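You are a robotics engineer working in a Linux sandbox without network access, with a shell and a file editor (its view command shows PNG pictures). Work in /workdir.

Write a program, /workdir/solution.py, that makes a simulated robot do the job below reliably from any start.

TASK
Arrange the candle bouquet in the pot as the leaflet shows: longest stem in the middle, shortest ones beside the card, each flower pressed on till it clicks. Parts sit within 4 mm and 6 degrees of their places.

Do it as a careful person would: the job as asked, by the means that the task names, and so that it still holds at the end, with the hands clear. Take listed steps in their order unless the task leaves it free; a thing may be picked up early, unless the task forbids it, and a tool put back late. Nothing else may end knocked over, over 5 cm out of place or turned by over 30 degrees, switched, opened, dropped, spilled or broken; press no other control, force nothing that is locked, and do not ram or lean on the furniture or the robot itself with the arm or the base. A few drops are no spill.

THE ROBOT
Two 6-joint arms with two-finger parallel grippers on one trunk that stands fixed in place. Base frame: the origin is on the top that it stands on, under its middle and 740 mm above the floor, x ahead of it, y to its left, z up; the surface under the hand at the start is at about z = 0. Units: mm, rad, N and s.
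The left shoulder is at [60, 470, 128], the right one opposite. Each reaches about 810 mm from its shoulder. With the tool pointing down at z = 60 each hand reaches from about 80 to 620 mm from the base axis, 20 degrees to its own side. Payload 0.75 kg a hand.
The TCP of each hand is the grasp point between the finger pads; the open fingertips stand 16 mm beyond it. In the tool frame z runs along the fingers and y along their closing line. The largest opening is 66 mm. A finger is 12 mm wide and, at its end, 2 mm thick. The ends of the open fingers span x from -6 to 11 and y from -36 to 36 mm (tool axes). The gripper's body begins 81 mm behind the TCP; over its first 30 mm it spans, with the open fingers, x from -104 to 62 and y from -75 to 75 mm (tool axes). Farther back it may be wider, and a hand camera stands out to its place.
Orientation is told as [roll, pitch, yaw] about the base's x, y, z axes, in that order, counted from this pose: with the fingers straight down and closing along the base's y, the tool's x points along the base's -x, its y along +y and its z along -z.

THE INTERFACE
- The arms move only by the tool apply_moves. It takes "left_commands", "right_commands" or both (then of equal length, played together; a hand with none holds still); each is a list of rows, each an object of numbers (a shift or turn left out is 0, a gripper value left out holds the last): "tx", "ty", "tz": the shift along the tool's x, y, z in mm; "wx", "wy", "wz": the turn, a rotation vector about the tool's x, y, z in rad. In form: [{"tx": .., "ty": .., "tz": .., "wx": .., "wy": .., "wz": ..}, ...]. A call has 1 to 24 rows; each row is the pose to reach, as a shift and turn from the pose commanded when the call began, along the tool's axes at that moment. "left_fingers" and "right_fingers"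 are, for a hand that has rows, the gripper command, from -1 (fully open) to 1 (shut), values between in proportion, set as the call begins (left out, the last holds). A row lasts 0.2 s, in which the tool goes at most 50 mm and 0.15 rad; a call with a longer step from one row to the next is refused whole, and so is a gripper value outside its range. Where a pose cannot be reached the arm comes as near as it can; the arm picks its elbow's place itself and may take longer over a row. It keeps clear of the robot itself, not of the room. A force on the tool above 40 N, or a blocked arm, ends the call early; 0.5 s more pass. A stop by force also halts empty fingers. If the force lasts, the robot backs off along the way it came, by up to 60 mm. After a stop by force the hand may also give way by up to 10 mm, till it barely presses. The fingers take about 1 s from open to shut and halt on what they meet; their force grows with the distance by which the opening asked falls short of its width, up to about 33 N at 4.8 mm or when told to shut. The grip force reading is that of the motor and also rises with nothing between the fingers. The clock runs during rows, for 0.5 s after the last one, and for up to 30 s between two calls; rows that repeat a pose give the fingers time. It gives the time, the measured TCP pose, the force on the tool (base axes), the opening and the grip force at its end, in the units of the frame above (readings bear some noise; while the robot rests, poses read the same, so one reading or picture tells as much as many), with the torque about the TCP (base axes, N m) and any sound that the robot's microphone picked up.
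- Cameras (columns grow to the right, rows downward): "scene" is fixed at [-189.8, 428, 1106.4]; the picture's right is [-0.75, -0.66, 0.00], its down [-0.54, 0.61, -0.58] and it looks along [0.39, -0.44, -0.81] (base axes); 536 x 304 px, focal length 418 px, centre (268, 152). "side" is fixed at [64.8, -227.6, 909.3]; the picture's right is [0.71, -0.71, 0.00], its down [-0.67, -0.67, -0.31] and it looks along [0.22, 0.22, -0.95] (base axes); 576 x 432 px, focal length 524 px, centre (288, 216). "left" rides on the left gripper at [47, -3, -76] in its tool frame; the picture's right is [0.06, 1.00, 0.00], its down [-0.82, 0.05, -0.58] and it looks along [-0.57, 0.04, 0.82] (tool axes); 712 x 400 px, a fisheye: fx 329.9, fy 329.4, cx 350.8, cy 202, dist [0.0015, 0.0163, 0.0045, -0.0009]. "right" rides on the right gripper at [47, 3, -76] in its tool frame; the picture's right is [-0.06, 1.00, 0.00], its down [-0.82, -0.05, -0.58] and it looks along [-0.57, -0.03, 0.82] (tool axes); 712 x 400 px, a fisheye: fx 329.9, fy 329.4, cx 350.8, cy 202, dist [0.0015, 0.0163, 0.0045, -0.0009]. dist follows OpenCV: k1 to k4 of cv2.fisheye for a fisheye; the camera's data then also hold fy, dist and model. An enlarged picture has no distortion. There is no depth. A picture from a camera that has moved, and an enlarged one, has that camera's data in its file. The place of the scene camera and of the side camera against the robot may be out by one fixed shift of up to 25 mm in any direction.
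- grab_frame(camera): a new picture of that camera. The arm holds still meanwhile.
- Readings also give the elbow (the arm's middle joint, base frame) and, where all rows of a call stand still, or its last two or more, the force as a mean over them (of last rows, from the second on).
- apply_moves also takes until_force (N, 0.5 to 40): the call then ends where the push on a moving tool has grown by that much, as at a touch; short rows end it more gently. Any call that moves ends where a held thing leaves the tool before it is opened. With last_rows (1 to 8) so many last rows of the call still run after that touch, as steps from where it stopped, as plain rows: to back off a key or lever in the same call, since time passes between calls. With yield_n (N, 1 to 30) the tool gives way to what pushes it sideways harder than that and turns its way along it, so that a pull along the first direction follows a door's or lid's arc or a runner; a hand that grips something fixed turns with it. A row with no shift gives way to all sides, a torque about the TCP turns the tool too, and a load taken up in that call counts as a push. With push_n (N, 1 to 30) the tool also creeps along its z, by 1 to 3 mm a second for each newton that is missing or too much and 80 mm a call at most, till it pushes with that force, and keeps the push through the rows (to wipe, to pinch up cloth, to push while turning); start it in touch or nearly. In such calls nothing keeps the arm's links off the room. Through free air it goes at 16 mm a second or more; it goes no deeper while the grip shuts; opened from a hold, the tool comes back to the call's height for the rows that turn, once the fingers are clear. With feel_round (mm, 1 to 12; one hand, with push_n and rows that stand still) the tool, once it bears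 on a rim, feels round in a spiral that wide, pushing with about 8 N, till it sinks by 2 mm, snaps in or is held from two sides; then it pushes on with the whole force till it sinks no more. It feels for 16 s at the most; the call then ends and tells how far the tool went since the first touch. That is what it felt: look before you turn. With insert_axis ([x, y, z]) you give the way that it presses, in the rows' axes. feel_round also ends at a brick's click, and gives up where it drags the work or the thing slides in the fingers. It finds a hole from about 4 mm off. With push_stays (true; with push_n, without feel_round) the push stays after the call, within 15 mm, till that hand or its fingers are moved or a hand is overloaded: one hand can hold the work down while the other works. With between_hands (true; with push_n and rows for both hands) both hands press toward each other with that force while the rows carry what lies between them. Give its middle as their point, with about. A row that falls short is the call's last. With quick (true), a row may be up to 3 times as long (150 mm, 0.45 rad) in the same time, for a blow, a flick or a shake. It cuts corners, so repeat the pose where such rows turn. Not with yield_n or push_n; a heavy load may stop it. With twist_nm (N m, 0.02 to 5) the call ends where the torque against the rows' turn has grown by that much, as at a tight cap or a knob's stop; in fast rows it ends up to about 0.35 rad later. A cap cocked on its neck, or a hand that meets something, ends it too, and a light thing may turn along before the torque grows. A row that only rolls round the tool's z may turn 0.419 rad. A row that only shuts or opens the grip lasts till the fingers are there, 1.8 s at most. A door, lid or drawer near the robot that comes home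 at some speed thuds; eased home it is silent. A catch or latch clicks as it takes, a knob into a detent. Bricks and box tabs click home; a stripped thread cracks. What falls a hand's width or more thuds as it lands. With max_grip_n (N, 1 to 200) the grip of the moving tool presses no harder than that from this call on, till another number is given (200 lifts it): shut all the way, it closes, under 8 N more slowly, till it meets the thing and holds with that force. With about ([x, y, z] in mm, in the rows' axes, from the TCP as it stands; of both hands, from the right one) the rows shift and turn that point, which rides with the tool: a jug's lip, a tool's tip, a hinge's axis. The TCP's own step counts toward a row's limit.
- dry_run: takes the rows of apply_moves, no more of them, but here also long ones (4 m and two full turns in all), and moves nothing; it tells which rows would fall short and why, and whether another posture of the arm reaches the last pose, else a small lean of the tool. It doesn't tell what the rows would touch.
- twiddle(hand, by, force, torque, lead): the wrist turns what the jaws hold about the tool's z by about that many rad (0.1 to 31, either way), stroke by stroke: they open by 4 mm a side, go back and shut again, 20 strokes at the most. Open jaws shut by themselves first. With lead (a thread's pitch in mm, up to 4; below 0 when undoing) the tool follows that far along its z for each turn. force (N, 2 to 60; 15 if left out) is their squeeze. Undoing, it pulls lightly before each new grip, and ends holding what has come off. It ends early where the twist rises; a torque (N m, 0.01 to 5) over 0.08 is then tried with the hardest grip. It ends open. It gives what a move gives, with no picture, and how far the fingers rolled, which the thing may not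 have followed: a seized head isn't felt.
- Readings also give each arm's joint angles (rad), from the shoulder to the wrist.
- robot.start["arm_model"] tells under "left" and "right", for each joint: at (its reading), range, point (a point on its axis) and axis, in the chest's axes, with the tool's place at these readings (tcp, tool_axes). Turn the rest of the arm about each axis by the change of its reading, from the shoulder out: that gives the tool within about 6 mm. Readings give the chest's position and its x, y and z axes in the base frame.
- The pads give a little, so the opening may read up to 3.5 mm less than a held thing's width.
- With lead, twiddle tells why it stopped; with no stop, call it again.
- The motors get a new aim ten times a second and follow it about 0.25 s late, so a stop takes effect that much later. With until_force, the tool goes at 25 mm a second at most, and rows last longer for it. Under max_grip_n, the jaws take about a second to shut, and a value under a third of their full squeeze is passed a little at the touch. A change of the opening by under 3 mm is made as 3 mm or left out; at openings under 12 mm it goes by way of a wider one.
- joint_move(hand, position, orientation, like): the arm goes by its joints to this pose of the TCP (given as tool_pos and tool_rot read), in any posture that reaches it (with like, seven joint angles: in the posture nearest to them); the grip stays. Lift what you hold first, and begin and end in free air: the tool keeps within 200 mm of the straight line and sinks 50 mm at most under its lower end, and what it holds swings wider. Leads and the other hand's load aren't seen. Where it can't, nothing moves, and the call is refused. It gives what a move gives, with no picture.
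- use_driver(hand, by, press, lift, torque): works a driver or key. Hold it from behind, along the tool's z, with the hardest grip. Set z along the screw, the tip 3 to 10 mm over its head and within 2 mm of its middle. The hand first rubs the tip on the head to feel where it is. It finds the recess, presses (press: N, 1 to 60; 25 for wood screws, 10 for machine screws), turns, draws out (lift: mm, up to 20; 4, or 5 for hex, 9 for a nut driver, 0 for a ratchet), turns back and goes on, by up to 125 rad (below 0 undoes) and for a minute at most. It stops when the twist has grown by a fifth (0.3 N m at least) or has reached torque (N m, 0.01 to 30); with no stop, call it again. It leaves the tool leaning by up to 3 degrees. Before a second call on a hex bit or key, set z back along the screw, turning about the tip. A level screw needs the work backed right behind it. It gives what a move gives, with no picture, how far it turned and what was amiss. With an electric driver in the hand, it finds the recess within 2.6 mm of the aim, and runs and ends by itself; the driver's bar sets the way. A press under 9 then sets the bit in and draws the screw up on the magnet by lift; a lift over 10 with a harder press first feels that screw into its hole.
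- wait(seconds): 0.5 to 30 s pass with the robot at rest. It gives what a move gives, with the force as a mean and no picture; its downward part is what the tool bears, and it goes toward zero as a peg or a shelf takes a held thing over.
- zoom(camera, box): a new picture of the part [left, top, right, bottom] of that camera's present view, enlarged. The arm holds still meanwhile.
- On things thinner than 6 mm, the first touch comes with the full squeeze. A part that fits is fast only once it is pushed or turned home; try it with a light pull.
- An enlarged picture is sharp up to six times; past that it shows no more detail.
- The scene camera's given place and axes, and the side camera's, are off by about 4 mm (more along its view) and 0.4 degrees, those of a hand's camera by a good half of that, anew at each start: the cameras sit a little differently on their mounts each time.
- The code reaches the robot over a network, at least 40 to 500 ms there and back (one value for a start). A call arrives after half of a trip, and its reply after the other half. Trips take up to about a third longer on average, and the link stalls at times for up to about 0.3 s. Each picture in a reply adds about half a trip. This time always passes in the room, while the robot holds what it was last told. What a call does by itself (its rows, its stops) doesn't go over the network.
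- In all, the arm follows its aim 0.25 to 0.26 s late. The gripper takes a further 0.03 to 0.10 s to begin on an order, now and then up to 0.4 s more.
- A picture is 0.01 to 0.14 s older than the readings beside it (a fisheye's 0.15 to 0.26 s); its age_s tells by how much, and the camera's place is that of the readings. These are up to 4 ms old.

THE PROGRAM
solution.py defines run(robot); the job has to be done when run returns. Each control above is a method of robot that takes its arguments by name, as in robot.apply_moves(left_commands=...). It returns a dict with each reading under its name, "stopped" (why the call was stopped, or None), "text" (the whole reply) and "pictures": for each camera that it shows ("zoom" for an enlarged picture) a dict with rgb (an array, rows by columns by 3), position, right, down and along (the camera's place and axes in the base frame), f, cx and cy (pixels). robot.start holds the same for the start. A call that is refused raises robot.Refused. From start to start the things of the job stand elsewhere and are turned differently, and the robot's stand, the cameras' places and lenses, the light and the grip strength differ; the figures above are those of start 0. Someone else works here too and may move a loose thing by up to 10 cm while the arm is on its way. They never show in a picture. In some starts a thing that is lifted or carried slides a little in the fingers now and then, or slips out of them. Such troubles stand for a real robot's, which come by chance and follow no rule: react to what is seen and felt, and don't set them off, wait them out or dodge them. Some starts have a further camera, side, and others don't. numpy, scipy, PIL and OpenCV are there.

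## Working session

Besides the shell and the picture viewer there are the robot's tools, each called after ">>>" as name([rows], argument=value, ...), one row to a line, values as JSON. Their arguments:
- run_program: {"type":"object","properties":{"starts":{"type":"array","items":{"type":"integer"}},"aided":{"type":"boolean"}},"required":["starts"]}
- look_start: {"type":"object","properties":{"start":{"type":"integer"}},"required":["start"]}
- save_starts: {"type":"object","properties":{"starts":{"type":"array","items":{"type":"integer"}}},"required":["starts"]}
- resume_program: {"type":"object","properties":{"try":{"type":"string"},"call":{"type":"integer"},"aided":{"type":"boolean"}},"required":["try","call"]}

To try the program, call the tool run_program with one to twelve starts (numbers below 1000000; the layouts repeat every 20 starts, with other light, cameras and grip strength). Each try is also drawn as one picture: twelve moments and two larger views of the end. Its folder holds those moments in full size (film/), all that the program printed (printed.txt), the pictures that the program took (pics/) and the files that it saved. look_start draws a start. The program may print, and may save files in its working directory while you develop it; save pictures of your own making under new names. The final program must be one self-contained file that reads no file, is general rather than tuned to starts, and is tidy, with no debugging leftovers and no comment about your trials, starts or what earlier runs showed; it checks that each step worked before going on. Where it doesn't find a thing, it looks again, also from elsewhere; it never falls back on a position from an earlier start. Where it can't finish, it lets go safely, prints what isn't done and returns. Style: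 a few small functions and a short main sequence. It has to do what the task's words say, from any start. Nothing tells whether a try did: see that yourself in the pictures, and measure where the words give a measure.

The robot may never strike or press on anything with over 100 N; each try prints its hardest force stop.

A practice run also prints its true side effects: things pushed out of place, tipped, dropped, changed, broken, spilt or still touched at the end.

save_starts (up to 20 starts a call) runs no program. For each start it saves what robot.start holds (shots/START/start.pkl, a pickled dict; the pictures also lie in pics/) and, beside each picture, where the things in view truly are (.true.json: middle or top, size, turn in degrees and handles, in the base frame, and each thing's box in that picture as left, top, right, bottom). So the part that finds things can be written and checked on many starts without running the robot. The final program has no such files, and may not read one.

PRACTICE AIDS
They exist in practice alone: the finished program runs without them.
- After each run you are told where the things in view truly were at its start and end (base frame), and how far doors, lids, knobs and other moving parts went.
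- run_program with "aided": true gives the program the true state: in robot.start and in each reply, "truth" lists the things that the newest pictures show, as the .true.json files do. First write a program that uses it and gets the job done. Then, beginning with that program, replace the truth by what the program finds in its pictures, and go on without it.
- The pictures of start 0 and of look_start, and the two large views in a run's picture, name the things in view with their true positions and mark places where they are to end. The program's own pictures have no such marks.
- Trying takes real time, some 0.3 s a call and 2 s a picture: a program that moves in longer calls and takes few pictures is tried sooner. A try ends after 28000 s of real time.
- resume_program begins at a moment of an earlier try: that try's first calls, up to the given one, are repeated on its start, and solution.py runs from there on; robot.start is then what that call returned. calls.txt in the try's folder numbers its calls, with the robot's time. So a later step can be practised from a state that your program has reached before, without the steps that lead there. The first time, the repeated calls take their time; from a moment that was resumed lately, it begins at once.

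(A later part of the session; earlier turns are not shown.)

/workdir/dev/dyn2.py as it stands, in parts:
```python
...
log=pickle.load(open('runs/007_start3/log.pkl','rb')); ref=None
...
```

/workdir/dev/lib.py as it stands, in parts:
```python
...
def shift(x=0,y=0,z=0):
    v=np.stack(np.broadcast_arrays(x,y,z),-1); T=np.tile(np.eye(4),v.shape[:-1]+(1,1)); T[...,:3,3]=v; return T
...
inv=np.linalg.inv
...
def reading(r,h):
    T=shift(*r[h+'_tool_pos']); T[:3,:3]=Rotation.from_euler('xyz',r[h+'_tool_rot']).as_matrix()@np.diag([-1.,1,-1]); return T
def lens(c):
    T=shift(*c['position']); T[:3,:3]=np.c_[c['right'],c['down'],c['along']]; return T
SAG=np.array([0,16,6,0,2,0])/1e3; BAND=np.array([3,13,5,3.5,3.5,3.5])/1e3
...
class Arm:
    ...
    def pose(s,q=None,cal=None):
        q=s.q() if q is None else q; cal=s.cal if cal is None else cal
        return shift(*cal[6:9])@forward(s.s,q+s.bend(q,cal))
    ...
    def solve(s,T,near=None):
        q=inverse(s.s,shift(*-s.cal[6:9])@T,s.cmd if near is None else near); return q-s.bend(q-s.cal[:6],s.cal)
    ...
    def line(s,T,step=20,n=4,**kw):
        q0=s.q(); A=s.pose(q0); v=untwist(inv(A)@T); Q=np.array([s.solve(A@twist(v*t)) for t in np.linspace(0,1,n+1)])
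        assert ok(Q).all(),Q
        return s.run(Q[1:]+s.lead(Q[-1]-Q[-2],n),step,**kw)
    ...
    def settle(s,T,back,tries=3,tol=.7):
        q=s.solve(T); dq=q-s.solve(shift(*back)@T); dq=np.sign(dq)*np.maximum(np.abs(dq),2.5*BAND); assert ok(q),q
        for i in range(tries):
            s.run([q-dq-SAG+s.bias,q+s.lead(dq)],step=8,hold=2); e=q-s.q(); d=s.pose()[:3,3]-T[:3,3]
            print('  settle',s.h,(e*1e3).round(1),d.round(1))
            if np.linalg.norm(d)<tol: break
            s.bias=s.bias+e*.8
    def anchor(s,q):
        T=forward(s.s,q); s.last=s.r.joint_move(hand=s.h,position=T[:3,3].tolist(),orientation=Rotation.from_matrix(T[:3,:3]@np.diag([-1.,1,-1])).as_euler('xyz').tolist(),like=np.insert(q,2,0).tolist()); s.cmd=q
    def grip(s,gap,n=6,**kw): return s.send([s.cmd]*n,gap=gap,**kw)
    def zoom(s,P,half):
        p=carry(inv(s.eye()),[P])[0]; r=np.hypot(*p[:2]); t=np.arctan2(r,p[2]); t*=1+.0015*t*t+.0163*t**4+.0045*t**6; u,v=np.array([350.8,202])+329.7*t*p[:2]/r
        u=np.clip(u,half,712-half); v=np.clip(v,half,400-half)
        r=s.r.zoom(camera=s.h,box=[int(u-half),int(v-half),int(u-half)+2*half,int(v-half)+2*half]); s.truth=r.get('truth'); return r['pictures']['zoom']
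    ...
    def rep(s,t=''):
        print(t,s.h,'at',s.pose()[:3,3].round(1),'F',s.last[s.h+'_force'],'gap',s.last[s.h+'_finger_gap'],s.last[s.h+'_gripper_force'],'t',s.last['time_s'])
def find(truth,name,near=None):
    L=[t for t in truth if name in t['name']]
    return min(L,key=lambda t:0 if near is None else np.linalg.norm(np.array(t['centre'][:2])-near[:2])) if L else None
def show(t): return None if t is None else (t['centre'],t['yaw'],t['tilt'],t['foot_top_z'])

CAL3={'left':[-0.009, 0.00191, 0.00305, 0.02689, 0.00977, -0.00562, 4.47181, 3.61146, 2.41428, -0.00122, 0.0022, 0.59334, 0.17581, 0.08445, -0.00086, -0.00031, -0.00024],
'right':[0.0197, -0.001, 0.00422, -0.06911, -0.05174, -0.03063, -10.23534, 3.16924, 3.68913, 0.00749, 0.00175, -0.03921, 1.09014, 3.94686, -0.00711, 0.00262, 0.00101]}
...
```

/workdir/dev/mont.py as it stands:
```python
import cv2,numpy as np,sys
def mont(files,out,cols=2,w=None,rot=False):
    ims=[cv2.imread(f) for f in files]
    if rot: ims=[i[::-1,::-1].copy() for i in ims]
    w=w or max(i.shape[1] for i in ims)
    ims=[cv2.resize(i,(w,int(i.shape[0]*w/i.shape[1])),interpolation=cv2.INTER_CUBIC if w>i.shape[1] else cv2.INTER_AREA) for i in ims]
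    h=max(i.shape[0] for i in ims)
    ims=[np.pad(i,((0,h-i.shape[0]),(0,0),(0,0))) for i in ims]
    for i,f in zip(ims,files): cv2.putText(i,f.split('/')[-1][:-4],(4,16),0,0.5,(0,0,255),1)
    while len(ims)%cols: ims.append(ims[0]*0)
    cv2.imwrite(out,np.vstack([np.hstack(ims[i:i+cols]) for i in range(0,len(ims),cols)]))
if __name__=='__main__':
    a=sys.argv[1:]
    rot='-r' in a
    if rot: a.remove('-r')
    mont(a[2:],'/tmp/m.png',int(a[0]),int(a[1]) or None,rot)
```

>>> resume_program(try="009_start3", call=59, aided=true)

```text
start 3: the program ran to its end; ended at 135 s after 12 calls; force stops 0; side effects: none; picture: runs/010_start3/film.png
truly, at the start (base frame, mm): terracotta pot middle [355.0, -20.0, 38.0], turned -87.0 degrees; long flower stem middle [288.0, 196.0, 86.0], turned -69.0 degrees; medium flower stem middle [309.0, 142.0, 67.0], turned -69.0 degrees; medium flower stem middle [233.0, 172.0, 67.0], turned -69.0 degrees; short flower stem middle [253.0, 120.0, 48.0], turned -69.0 degrees; short flower stem middle [177.0, 150.0, 48.0], turned -69.0 degrees; greeting pick middle [197.0, 98.0, 38.0], turned -69.0 degrees; pink peony candle middle [359.0, -159.0, 20.0], turned -134.0 degrees; purple tulip candle middle [227.0, -81.0, 17.0], turned 168.0 degrees; purple tulip candle middle [261.0, -229.0, 17.0], turned 69.0 degrees; yellow rose candle middle [157.0, -96.0, 19.0], turned -111.0 degrees; yellow rose candle middle [71.0, -99.0, 19.0], turned -24.0 degrees; stem block middle [243.0, 146.0, 14.0], turned -69.0 degrees; leaflet middle [602.0, -126.0, 133.0], turned -90.0 degrees; brass-footed wick middle [230.0, 325.0, 45.0], turned -90.0 degrees; yellow wax layer middle [320.0, 340.0, 8.0], turned -90.0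 degrees
truly, at the end (base frame, mm): terracotta pot middle [355.0, -20.0, 38.0], turned -87.0 degrees; long flower stem middle [360.0, -18.0, 125.0], turned -72.0 degrees; medium flower stem middle [307.0, 143.0, 67.0], turned -68.0 degrees; medium flower stem middle [385.0, 15.0, 106.0], turned -57.0 degrees; short flower stem middle [251.0, 121.0, 48.0], turned -68.0 degrees; short flower stem middle [174.0, 150.0, 48.0], turned -68.0 degrees; greeting pick middle [196.0, 98.0, 38.0], turned -68.0 degrees; pink peony candle middle [360.0, -16.0, 216.0], turned -135.0 degrees; purple tulip candle middle [227.0, -81.0, 17.0], turned 168.0 degrees; purple tulip candle middle [261.0, -229.0, 17.0], turned 69.0 degrees; yellow rose candle middle [157.0, -96.0, 19.0], turned -111.0 degrees; yellow rose candle middle [71.0, -99.0, 19.0], turned -24.0 degrees; stem block middle [240.0, 147.0, 14.0], turned -68.0 degrees; leaflet middle [602.0, -126.0, 133.0], turned -90.0 degrees; brass-footed wick middle [230.0, 325.0, 45.0], turned -90.0 degrees; yellow wax layer middle [320.0, 340.0, 8.0], turned -90.0 degrees
hard right at [358.8 -20.6 248. ] F [-3.1, -2.9, -5.0] gap 42.7 28.9 t 105.5
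  settle right [ 1.1 -1.1 -5.7 -5.1  3.4  7.8] [-0.3 -0.3 -2.5]
  settle right [ 1.1 -1.2  2.  -0.3 -4.6  2.7] [ 0.2 -0.5 -0.4]
([360.0, -22.0, 229.0], -134.0, 0, [209.0, 248.0])
(['left_mean force: [0.61, -1.43, -0.13]', 'right_mean force: [0.6, 1.1, 10.18]', 'the right tool went since the first touch: [-1.0, 4.3, -2.6]'], [])
felt right at [361.4 -16.  215. ] F [-2.3, -1.1, 12.7] gap 42.0 26.1 t 130.0
([360.0, -16.0, 215.0], -135.0, 2, [195.0, 236.0]) ([360.0, -18.0, 124.0], -72.0, 2, [44.0, 205.0])
([360.0, -16.0, 216.0], -135.0, 2, [195.0, 236.0]) ([360.0, -18.0, 125.0], -72.0, 2, [45.0, 205.0])
([360.0, -16.0, 216.0], -135.0, 2, [195.0, 236.0]) ([360.0, -18.0, 125.0], -72.0, 2, [45.0, 205.0])
```

```bash
cd /workdir; python3 dev/mont.py -r 3 500 runs/010_start3/pics/*zoom.png; cat runs/010_start3/calls.txt | tail -13; ls runs/010_start3/pics
```

```text
59 103.3 s zoom
60 104.2 s joint_move
61 105.5 s apply_moves
62 108.1 s apply_moves
63 111.6 s apply_moves
64 111.7 s zoom
65 130.0 s apply_moves
66 130.1 s zoom
67 132.1 s apply_moves
68 132.2 s zoom
69 134.3 s apply_moves
70 134.4 s zoom
71 134.5 s zoom
076_zoom.json
076_zoom.png
083_zoom.json
083_zoom.png
086_zoom.json
086_zoom.png
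088_zoom.json
088_zoom.png
090_zoom.json
090_zoom.png
091_zoom.json
091_zoom.png
```

View /tmp/m.png

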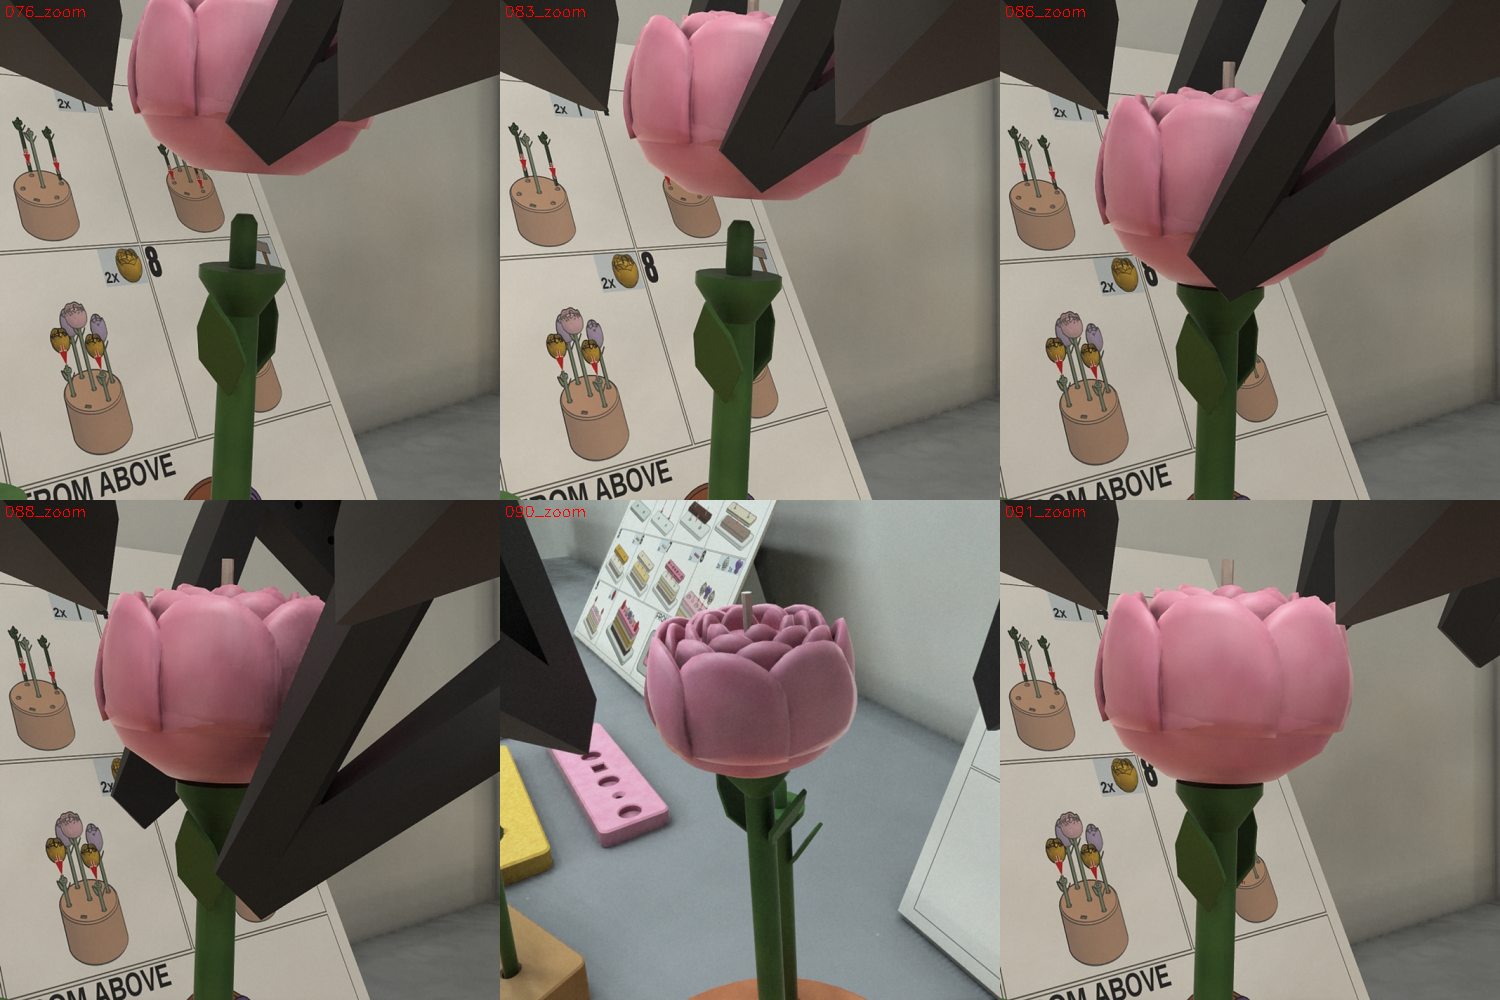

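```bash
cd /workdir; cat dev/lib.py > solution.py; cat >> solution.py <<'EOF'
def brief(r): return [l[:200] for l in r['text'].split('\n') if not any(l.startswith(k) for k in('left_','right_t','right_e','right_j','right_f','right_g','chest','time','truth','right joints'))], [(k,r[k]) for k in r if not k.startswith(('left','right','chest','truth','text','pic'))]
def run(robot):
    L,R=Arm(robot,'left'),Arm(robot,'right')
    st=pickle.load(open('/workdir/shots/3/start.pkl','rb'))
    for a in(L,R): a.cal=np.array(CAL3[a.h]); a.mount=inv(reading(st,a.h))@lens(st['pictures'][a.h])
    H=np.array([359,-19.8,205.]); T=R.pose()
    R.anchor(R.solve(shift(0,0,20)@T)-SAG); R.grip(0,3,max_grip_n=200); R.rep('hard')
    R.settle(shift(0.5,-0.5,-3)@T,[0,0,20],tries=2); L.zoom(H,40); print(show(find(L.truth,'peony')))
    q=R.solve(shift(0.5,-0.5,-3)@T); lead=R.cmd-q
    for dz in(-9,-15,-21,-27,-33,-39,-45,-51):
        r=R.run([R.solve(shift(0.5,-0.5,dz)@T)+lead],step=2,hold=1); R.rep(str(dz)); print(brief(r)[1],show(find(r['truth'],'peony')),show(find(r['truth'],'long')))
        if dz in(-21,-33,-51): L.zoom(H-[0,0,8],40)
    print(brief(r))
    R.line(shift(0,0,-5)@T,step=4,hold=2); R.rep('up'); L.zoom(H,70); print(show(find(L.truth,'peony')),show(find(L.truth,'long')))
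EOF
```

```text
(no output)
```

>>> resume_program(try="009_start3", call=59, aided=true)

```text
start 3: the program ran to its end; ended at 130 s after 18 calls; force stops 0; side effects: fb bloom0 is still touched; picture: runs/011_start3/film.png
truly, at the start (base frame, mm): terracotta pot middle [355.0, -20.0, 38.0], turned -87.0 degrees; long flower stem middle [288.0, 196.0, 86.0], turned -69.0 degrees; medium flower stem middle [309.0, 142.0, 67.0], turned -69.0 degrees; medium flower stem middle [233.0, 172.0, 67.0], turned -69.0 degrees; short flower stem middle [253.0, 120.0, 48.0], turned -69.0 degrees; short flower stem middle [177.0, 150.0, 48.0], turned -69.0 degrees; greeting pick middle [197.0, 98.0, 38.0], turned -69.0 degrees; pink peony candle middle [359.0, -159.0, 20.0], turned -134.0 degrees; purple tulip candle middle [227.0, -81.0, 17.0], turned 168.0 degrees; purple tulip candle middle [261.0, -229.0, 17.0], turned 69.0 degrees; yellow rose candle middle [157.0, -96.0, 19.0], turned -111.0 degrees; yellow rose candle middle [71.0, -99.0, 19.0], turned -24.0 degrees; stem block middle [243.0, 146.0, 14.0], turned -69.0 degrees; leaflet middle [602.0, -126.0, 133.0], turned -90.0 degrees; brass-footed wick middle [230.0, 325.0, 45.0], turned -90.0 degrees; yellow wax layer middle [320.0, 340.0, 8.0], turned -90.0 degrees
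truly, at the end (base frame, mm): terracotta pot middle [355.0, -20.0, 38.0], turned -87.0 degrees; long flower stem middle [358.0, -20.0, 140.0], turned -74.0 degrees; medium flower stem middle [307.0, 143.0, 67.0], turned -68.0 degrees; medium flower stem middle [385.0, 15.0, 106.0], turned -57.0 degrees; short flower stem middle [251.0, 121.0, 48.0], turned -68.0 degrees; short flower stem middle [174.0, 150.0, 48.0], turned -68.0 degrees; greeting pick middle [196.0, 98.0, 38.0], turned -68.0 degrees; pink peony candle middle [357.0, -19.0, 230.0], turned -135.0 degrees; purple tulip candle middle [227.0, -81.0, 17.0], turned 168.0 degrees; purple tulip candle middle [261.0, -229.0, 17.0], turned 69.0 degrees; yellow rose candle middle [157.0, -96.0, 19.0], turned -111.0 degrees; yellow rose candle middle [71.0, -99.0, 19.0], turned -24.0 degrees; stem block middle [240.0, 147.0, 14.0], turned -68.0 degrees; leaflet middle [602.0, -126.0, 133.0], turned -90.0 degrees; brass-footed wick middle [230.0, 325.0, 45.0], turned -90.0 degrees; yellow wax layer middle [320.0, 340.0, 8.0], turned -90.0 degrees
hard right at [358.8 -20.4 249.2] F [-2.1, -3.1, -4.1] gap 42.7 28.7 t 105.5
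  settle right [ 0.9 -1.2 -4.4 -8.  -0.4  6.7] [-0.9 -0.2 -2.4]
  settle right [ 0.7 -2.4 -3.5  2.5  6.1 -1.5] [ 1.  -0.  -2.1]
([359.0, -20.0, 227.0], -134.0, 1, [207.0, 247.0])
-9 right at [360.5 -20.6 225.1] F [1.3, 0.9, 3.6] gap 42.7 28.9 t 113.4
[('stopped', None), ('time_s', 113.4)] ([359.0, -20.0, 223.0], -134.0, 1, [203.0, 243.0]) ([359.0, -20.0, 125.0], -73.0, 0, [45.0, 205.0])
-15 right at [360.9 -19.7 217.7] F [1.8, 3.6, 5.5] gap 42.7 29.0 t 115.0
[('stopped', None), ('time_s', 115.0)] ([359.0, -19.0, 216.0], -134.0, 0, [196.0, 235.0]) ([359.0, -20.0, 125.0], -73.0, 0, [45.0, 204.0])
-21 right at [361.6 -18.7 217.4] F [2.1, 4.3, 8.0] gap 42.7 28.5 t 116.6
[('stopped', None), ('time_s', 116.6)] ([360.0, -18.0, 215.0], -134.0, 1, [196.0, 235.0]) ([360.0, -19.0, 125.0], -73.0, 1, [45.0, 204.0])
-27 right at [362.3 -18.1 216.9] F [3.5, 4.7, 11.5] gap 42.7 27.8 t 118.3
[('stopped', None), ('time_s', 118.3)] ([361.0, -17.0, 215.0], -134.0, 1, [195.0, 235.0]) ([360.0, -19.0, 124.0], -73.0, 1, [44.0, 204.0])
-33 right at [363.6 -17.3 216.3] F [3.7, 5.3, 14.1] gap 42.7 28.2 t 119.9
[('stopped', None), ('time_s', 119.9)] ([362.0, -16.0, 215.0], -134.0, 2, [195.0, 236.0]) ([360.0, -18.0, 124.0], -73.0, 2, [44.0, 205.0])
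-39 right at [363.7 -16.  215.6] F [3.2, 2.6, 17.1] gap 42.2 27.0 t 121.7
[('stopped', None), ('time_s', 121.7)] ([362.0, -15.0, 215.0], -135.0, 2, [195.0, 236.0]) ([360.0, -18.0, 124.0], -73.0, 2, [44.0, 205.0])
-45 right at [364.1 -15.5 214.9] F [3.1, 5.2, 19.4] gap 42.2 26.8 t 123.3
[('stopped', None), ('time_s', 123.3)] ([363.0, -14.0, 215.0], -135.0, 3, [194.0, 236.0]) ([361.0, -18.0, 124.0], -73.0, 2, [44.0, 205.0])
-51 right at [364.3 -14.1 213.8] F [4.0, 6.3, 22.6] gap 42.2 26.8 t 124.9
[('stopped', None), ('time_s', 124.9), ('heard', 'snap')] ([363.0, -13.0, 214.0], -135.0, 3, [193.0, 235.0]) ([361.0, -17.0, 124.0], -74.0, 3, [44.0, 205.0])
(['heard: snap'], [('stopped', None), ('time_s', 124.9), ('heard', 'snap')])
up right at [358.3 -19.5 229.4] F [-3.3, -4.1, -3.1] gap 42.0 25.8 t 129.6
([357.0, -19.0, 230.0], -135.0, 1, [210.0, 250.0]) ([358.0, -20.0, 140.0], -74.0, 1, [60.0, 220.0])
```

```bash
cd /workdir; cat runs/011_start3/printed.txt | head -14; python3 dev/mont.py -r 3 500 runs/011_start3/pics/*zoom.png
```

```text
hard right at [358.8 -20.4 249.2] F [-2.1, -3.1, -4.1] gap 42.7 28.7 t 105.5
  settle right [ 0.9 -1.2 -4.4 -8.  -0.4  6.7] [-0.9 -0.2 -2.4]
  settle right [ 0.7 -2.4 -3.5  2.5  6.1 -1.5] [ 1.  -0.  -2.1]
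([359.0, -20.0, 227.0], -134.0, 1, [207.0, 247.0])
-9 right at [360.5 -20.6 225.1] F [1.3, 0.9, 3.6] gap 42.7 28.9 t 113.4
[('stopped', None), ('time_s', 113.4)] ([359.0, -20.0, 223.0], -134.0, 1, [203.0, 243.0]) ([359.0, -20.0, 125.0], -73.0, 0, [45.0, 205.0])
-15 right at [360.9 -19.7 217.7] F [1.8, 3.6, 5.5] gap 42.7 29.0 t 115.0
[('stopped', None), ('time_s', 115.0)] ([359.0, -19.0, 216.0], -134.0, 0, [196.0, 235.0]) ([359.0, -20.0, 125.0], -73.0, 0, [45.0, 204.0])
-21 right at [361.6 -18.7 217.4] F [2.1, 4.3, 8.0] gap 42.7 28.5 t 116.6
[('stopped', None), ('time_s', 116.6)] ([360.0, -18.0, 215.0], -134.0, 1, [196.0, 235.0]) ([360.0, -19.0, 125.0], -73.0, 1, [45.0, 204.0])
-27 right at [362.3 -18.1 216.9] F [3.5, 4.7, 11.5] gap 42.7 27.8 t 118.3
[('stopped', None), ('time_s', 118.3)] ([361.0, -17.0, 215.0], -134.0, 1, [195.0, 235.0]) ([360.0, -19.0, 124.0], -73.0, 1, [44.0, 204.0])
-33 right at [363.6 -17.3 216.3] F [3.7, 5.3, 14.1] gap 42.7 28.2 t 119.9
[('stopped', None), ('time_s', 119.9)] ([362.0, -16.0, 215.0], -134.0, 2, [195.0, 236.0]) ([360.0, -18.0, 124.0], -73.0, 2, [44.0, 205.0])
```

View /tmp/m.png

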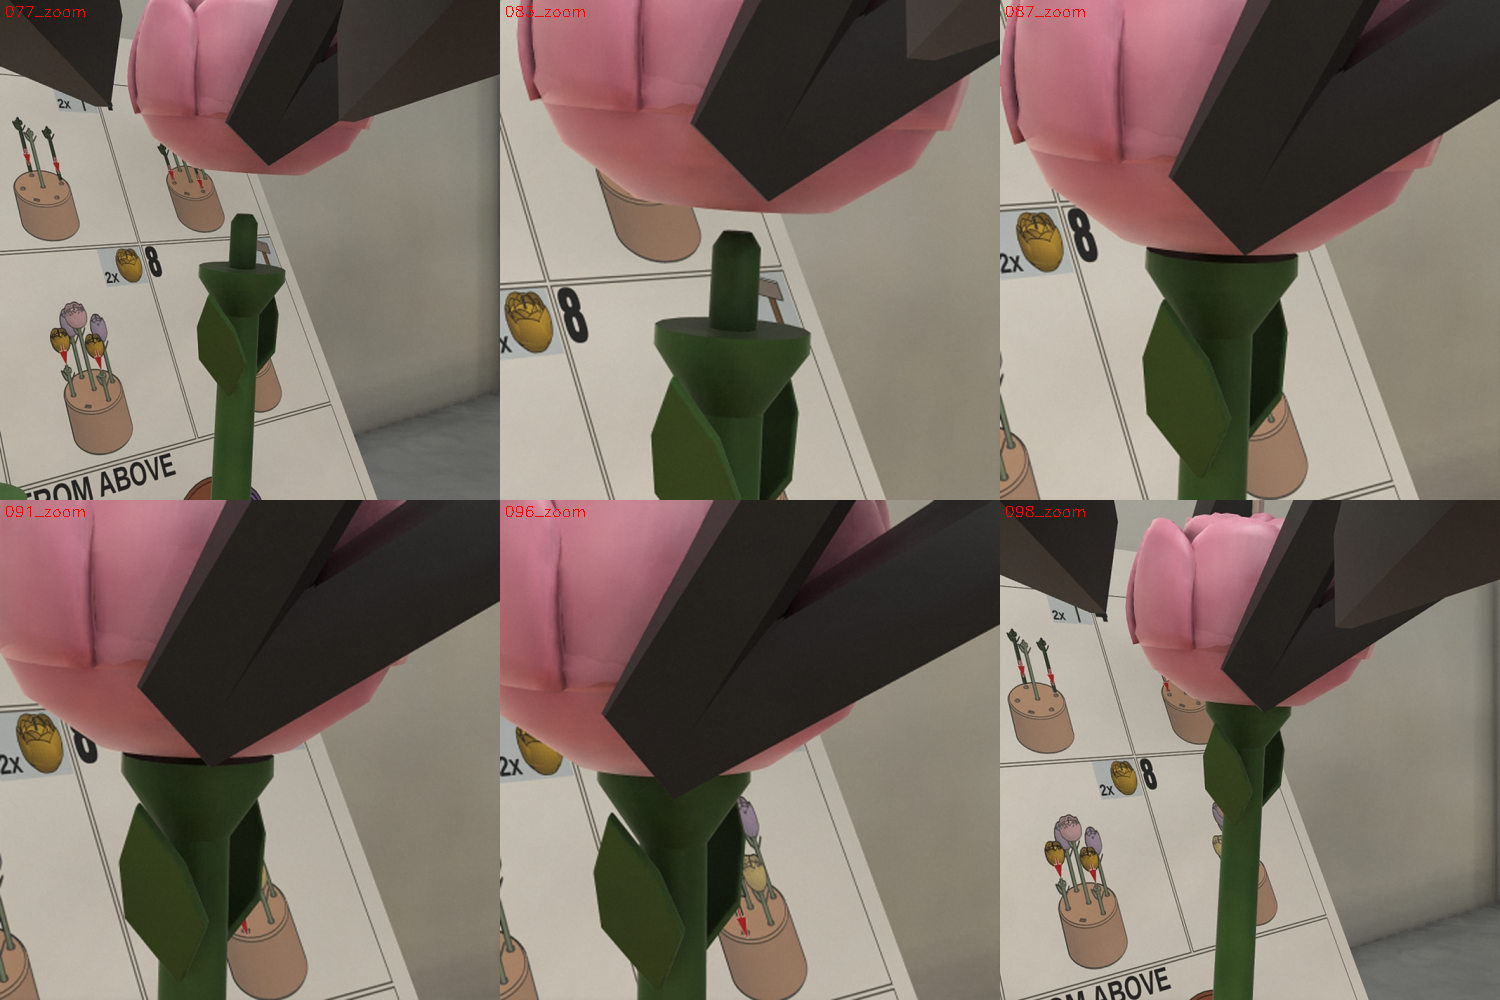

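```bash
cd /workdir
cat > /tmp/t.py <<'EOF'
exec(open('/workdir/dev/lib.py').read())
import json,glob
names={}
for n in range(20):
    for f in glob.glob(f'shots/{n}/pics/*.true.json'):
        for t in json.load(open(f))['things']: names.setdefault(t['name'],{})[n]=t
for k,v in names.items():
    C=np.array([t['centre'] for t in v.values()]); print(k,len(v),C.min(0),C.max(0),list(v.values())[0]['size'])
EOF
python3 /tmp/t.py; python3 dev/mont.py -r 4 480 $(for i in $(seq 0 19); do echo shots/$i/pics/000_right.png; done)
```

```text
terracotta pot 20 [278. -82.  38.] [448.  74.  38.] [124.0, 124.0, 75.0]
long flower stem 20 [288.  83.  86.] [472. 300.  86.] [29.0, 16.0, 160.0]
medium flower stem 20 [233.  74.  67.] [412. 298.  67.] [29.0, 16.0, 122.0]
short flower stem 20 [177.  68.  48.] [352. 299.  48.] [29.0, 16.0, 84.0]
greeting pick 20 [181.  12.  38.] [352. 243.  38.] [42.0, 4.0, 64.0]
pink peony candle 20 [ 311. -189.   20.] [487. -42.  20.] [46.0, 46.0, 39.0]
purple tulip candle 20 [ 238. -306.   17.] [ 421. -117.   17.] [34.0, 34.0, 45.0]
yellow rose candle 20 [  40. -286.   19.] [324. -53.  19.] [38.0, 38.0, 37.0]
leaflet 11 [ 566. -126.  133.] [644. 100. 133.] [420.0, 193.0, 265.0]
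stem block 20 [243.  46.  14.] [412. 270.  14.] [110.0, 170.0, 28.0]
brass-footed wick 20 [230. 275.  45.] [280. 425.  45.] [16.0, 16.0, 90.0]
yellow wax layer 20 [320. 290.   8.] [370. 440.   8.] [186.0, 52.0, 16.0]
pink wax layer 9 [405. 340.   7.] [455. 440.   7.] [186.0, 52.0, 14.0]
```

View /tmp/m.png

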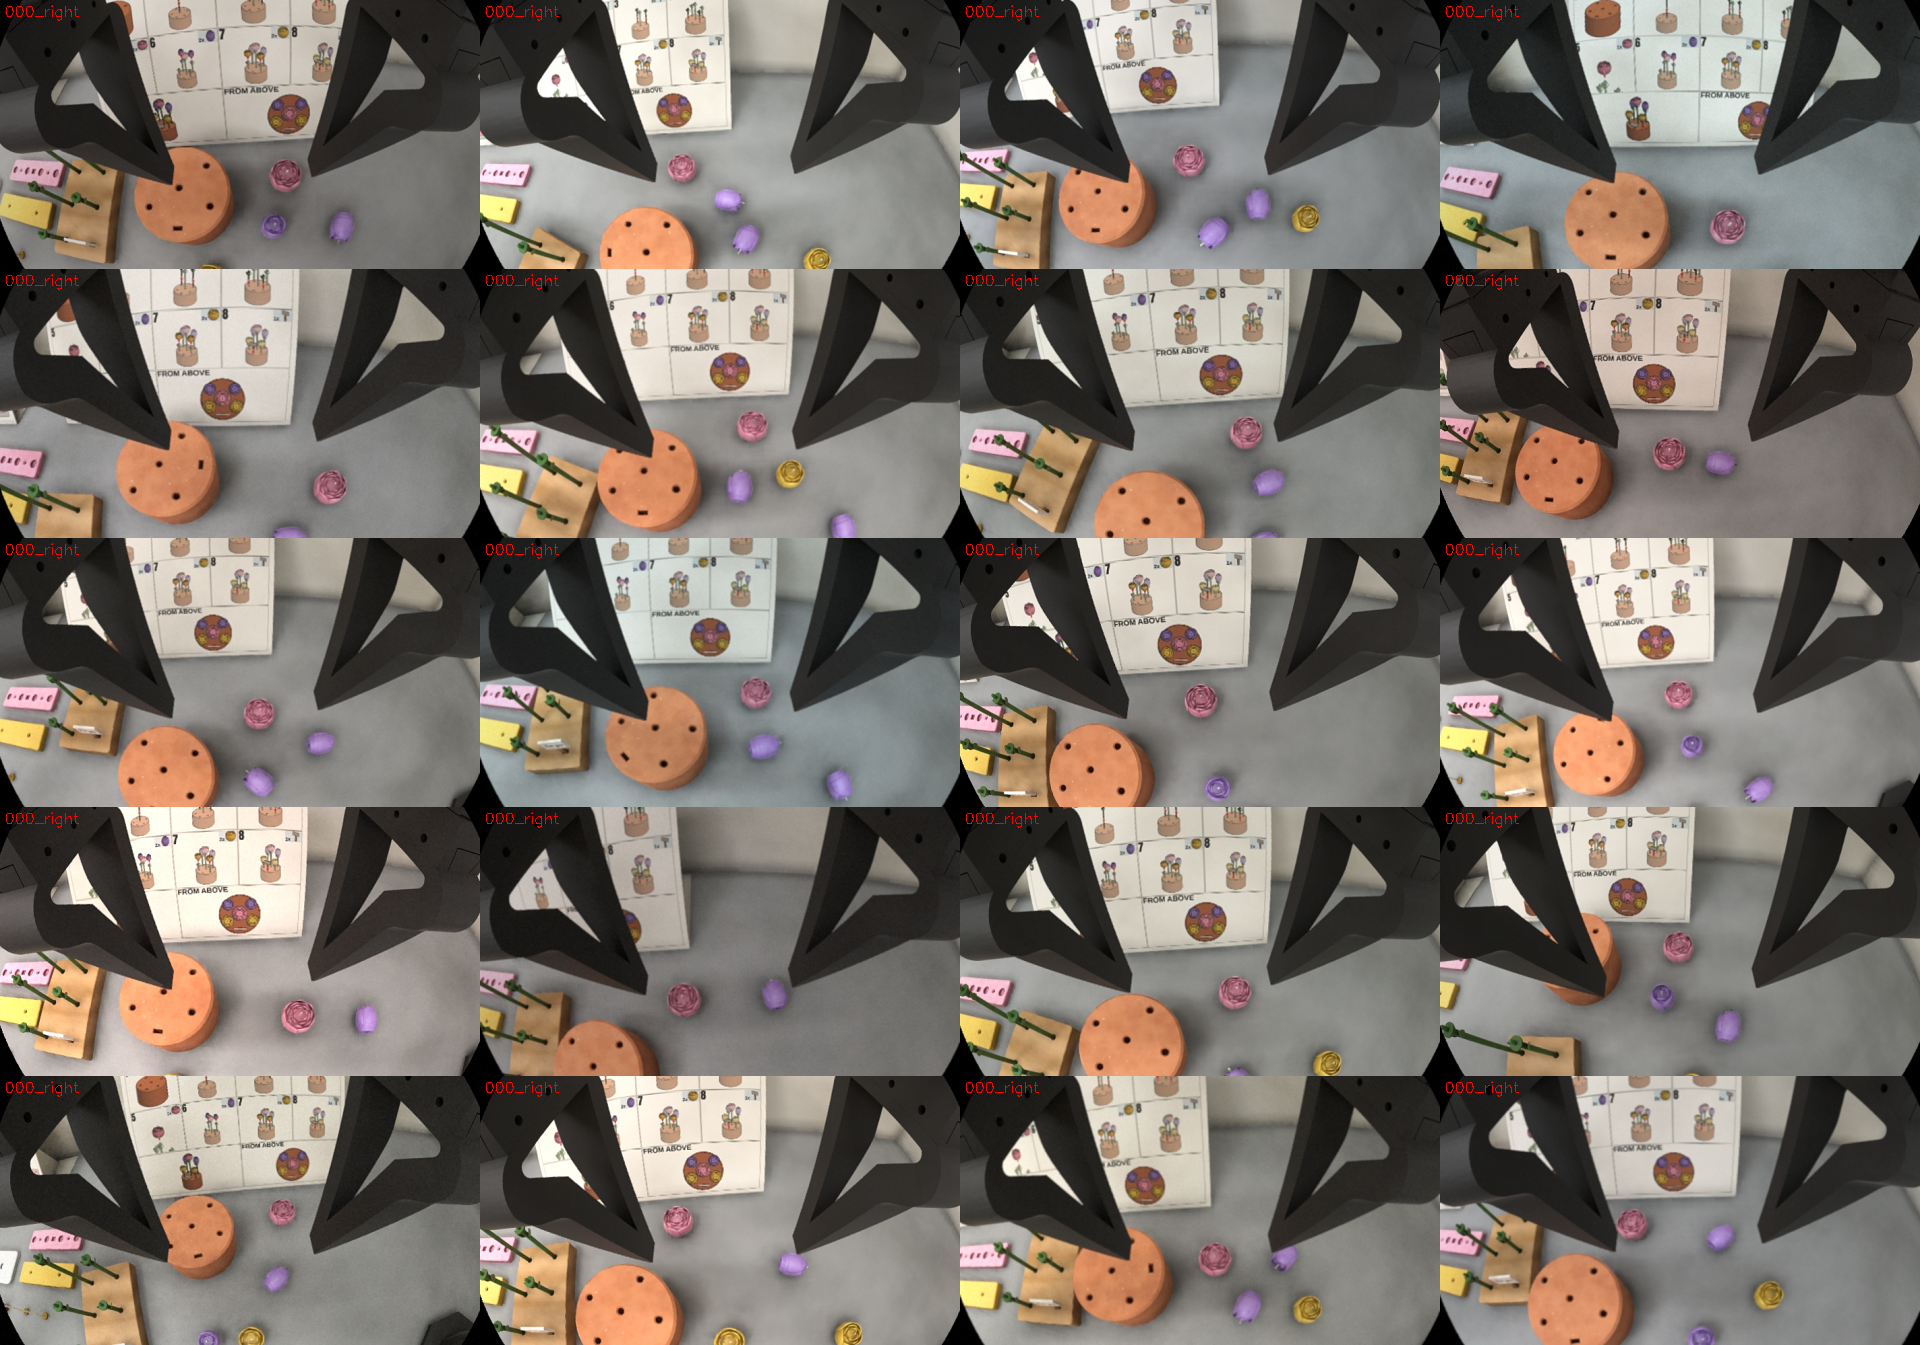

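```bash
cd /workdir; cat > /tmp/t.py <<'EOF'
exec(open('/workdir/dev/lib.py').read())
import json,glob
def chroma(im):
    L=np.log(cv2.GaussianBlur(im.astype(np.float32),(0,0),.7)+6); return np.dstack([(2*L[...,0]-L[...,1]-L[...,2])/2,(L[...,1]-L[...,2])*.866]),L.max(2)
S={}; W=[]
canvas=np.full((900,900,3),255,np.uint8)
for n in range(20):
  for h in('left','right'):
    im=cv2.imread(f'shots/{n}/pics/000_{h}.png')[...,::-1]; c,l=chroma(im); g=(np.linalg.norm(c,axis=2)<.25)&(l>np.log(70)); wb=np.median(c[g],0); W.append(wb); c=c-wb
    S.setdefault('grey',[]).append(np.c_[c[g],l[g]][::50])
    for t in json.load(open(f'shots/{n}/pics/000_{h}.true.json'))['things']:
        if 'box' not in t: continue
        k=t['name'].split()[-1] if 'stem' in t['name'] else t['name']; a,b,cc,d=t['box']; m=.25 if k!='stem' else 0
        sl=np.s_[int(b+(d-b)*m):int(d-(d-b)*m),int(a+(cc-a)*m):int(cc-(cc-a)*m)]; v=np.c_[c[sl].reshape(-1,2),l[sl].ravel()]
        v=v[(v[:,0]<-.05)&(v[:,1]>.1)] if k=='stem' else v[(np.hypot(v[:,0],v[:,1])>.15)&(v[:,2]>np.log(60))]
        if len(v): S.setdefault(k,[]).append(v[np.random.choice(len(v),100)])
print('wb',np.min(W,0),np.max(W,0))
col=[(128,128,128),(0,0,255),(0,150,0),(255,0,0),(0,200,200),(255,0,255),(0,100,150),(200,200,0),(0,0,0),(100,0,100),(50,50,200),(0,255,0)]
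for i,(k,v) in enumerate(S.items()):
    v=np.vstack(v); hue=np.degrees(np.arctan2(v[:,1],v[:,0])); print(f'{k:22s}',np.percentile(hue,[3,15,50,85,97]).round(),np.percentile(np.hypot(v[:,0],v[:,1]),[3,15,50,85,97]),np.exp(np.percentile(v[:,2],[3,50,97])).round())
    if k in('leaflet','greeting pick','brass-footed wick'): continue
    for p in v[::2]: cv2.circle(canvas,(int(350+p[0]*350),int(600-p[1]*350)),1,col[i%12],-1)
    cv2.putText(canvas,k,(5,20+20*i),0,.5,col[i%12],1)
cv2.imwrite('/tmp/m.png',canvas)
for f in sorted(glob.glob('runs/009_start3/pics/*zoom.png')+glob.glob('runs/005_start5/pics/*zoom.png')[::6]):
    c,l=chroma(cv2.imread(f)[...,::-1]); hue=np.degrees(np.arctan2(c[...,1],c[...,0])); s=np.linalg.norm(c,axis=2); p=(hue>5)&(hue<40)&(s>.55); g=(s<.25)&(l>np.log(70))
    print(f[-30:],np.median(hue[p]).round() if p.any() else '',np.median(s[p]).round(2) if p.any() else '',np.median(c[g],0) if g.any() else '')
EOF
python3 /tmp/t.py; cat dev/dyn2.py | head -20; ls runs/007_start3
```

```text
wb [-0.06 -0.02] [0.09 0.06]
grey                   [-170. -151.   -1.   48.  164.] [0.   0.01 0.02 0.05 0.13] [ 90. 158. 257.]
terracotta pot         [24. 25. 26. 26. 28.] [0.55 0.6  0.63 0.66 0.7 ] [117. 218. 261.]
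stem                   [ 96.  98. 101. 104. 107.] [0.25 0.35 0.42 0.49 0.56] [ 68. 112. 146.]
greeting pick          [-85.  22.  31.  35.  36.] [0.15 0.17 0.3  0.49 0.68] [ 96. 167. 234.]
pink peony candle      [-22. -21. -20. -18. -13.] [0.29 0.35 0.39 0.44 0.47] [122. 168. 219.]
purple tulip candle    [-92. -90. -88. -84.  28.] [0.17 0.3  0.34 0.38 0.42] [112. 185. 240.]
yellow rose candle     [-8. 22. 46. 50. 50.] [0.16 0.2  0.67 0.97 1.13] [103. 164. 221.]
leaflet                [-82.   8.  26.  30.  46.] [0.16 0.22 0.3  0.52 0.73] [110. 170. 222.]
block                  [25. 34. 36. 37. 70.] [0.37 0.44 0.48 0.54 0.7 ] [ 83. 176. 240.]
yellow wax layer       [47. 49. 51. 58. 65.] [0.44 0.53 0.65 0.73 0.82] [ 90. 246. 261.]
brass-footed wick      [39. 41. 45. 52. 56.] [0.15 0.17 0.25 0.53 0.82] [ 82. 152. 228.]
pink wax layer         [-37. -30. -25. -20.  69.] [0.16 0.19 0.23 0.31 0.48] [ 72. 231. 261.]
s/005_start5/pics/007_zoom.png 27.0 0.76 [0.09 0.06]
s/005_start5/pics/019_zoom.png 27.0 0.74 [0.09 0.06]
s/005_start5/pics/047_zoom.png 27.0 0.73 [0.09 0.06]
s/005_start5/pics/049_zoom.png 27.0 0.76 [0.09 0.06]
s/005_start5/pics/052_zoom.png 27.0 0.75 [0.09 0.06]
s/005_start5/pics/056_zoom.png 27.0 0.76 [0.09 0.06]
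s/005_start5/pics/101_zoom.png 26.0 0.66 [0.03 0.01]
s/005_start5/pics/114_zoom.png 26.0 0.67 [0.05 0.02]
s/005_start5/pics/122_zoom.png 26.0 0.67 [0.04 0.02]
s/009_start3/pics/017_zoom.png 28.0 0.6 [-0.08 -0.02]
s/009_start3/pics/019_zoom.png 28.0 0.59 [-0.08 -0.02]
s/009_start3/pics/021_zoom.png 28.0 0.59 [-0.08 -0.02]
s/009_start3/pics/024_zoom.png 27.0 0.59 [-0.08 -0.02]
s/009_start3/pics/026_zoom.png 27.0 0.59 [-0.07 -0.01]
s/009_start3/pics/028_zoom.png 27.0 0.58 [-0.03  0.01]
s/009_start3/pics/047_zoom.png 28.0 0.58 [-0.08 -0.02]
s/009_start3/pics/050_zoom.png 27.0 0.58 [-0.08 -0.02]
s/009_start3/pics/052_zoom.png 28.0 0.58 [-0.04  0.01]
s/009_start3/pics/056_zoom.png 28.0 0.58 [-0.04  0.01]
s/009_start3/pics/061_zoom.png 27.0 0.74 [-0.06 -0.01]
s/009_start3/pics/063_zoom.png 27.0 0.75 [-0.05 -0.  ]
s/009_start3/pics/066_zoom.png 28.0 0.76 [-0.05 -0.  ]
s/009_start3/pics/074_zoom.png 26.0 0.61 [-0.04  0.01]
s/009_start3/pics/075_zoom.png 24.0 0.68 [0.06 0.06]
from kin2 import *
G=dict(c=4,a1=38.,b1=-20,a2=34.,b2=32.,s=-46.,r=3.78,d=1.83,sw=5.3,st=2.3,sd=1.3,rim=3.3,Rb=61.87,zb=72.6)
np.set_printoptions(precision=1)
log=pickle.load(open('runs/007_start3/log.pkl','rb')); ref=None
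for i,l in enumerate(log):
    s=''
    if l['z'] is not None:
        c=l['z']; T=init(c,G); T,M=refine(c,chans(c),T,G,(8,4,2,2)); A=T[1].T; tp=A@(l['meas'][0]-T[0]); tR=A@l['meas'][1]
        if ref is None: ref=T
        qt=ik('right',ref[1]@tp+ref[0],ref[1]@tR); s=f"true-read {(qt-l['q'])*1000} tcp {ref[1]@tp+ref[0]-l['meas'][0]}"
    if l['k']==0 and i%2==0 or i%3==0: print(l['d'],(l['q']-l['q0'])*1000-l['d'],np.array(l['F']),s)
print(torques('right',log[0]['q']),torques('right',log[-1]['q']))
calls.txt
film
film.png
log.pkl
pics
printed.txt
solution.py
```

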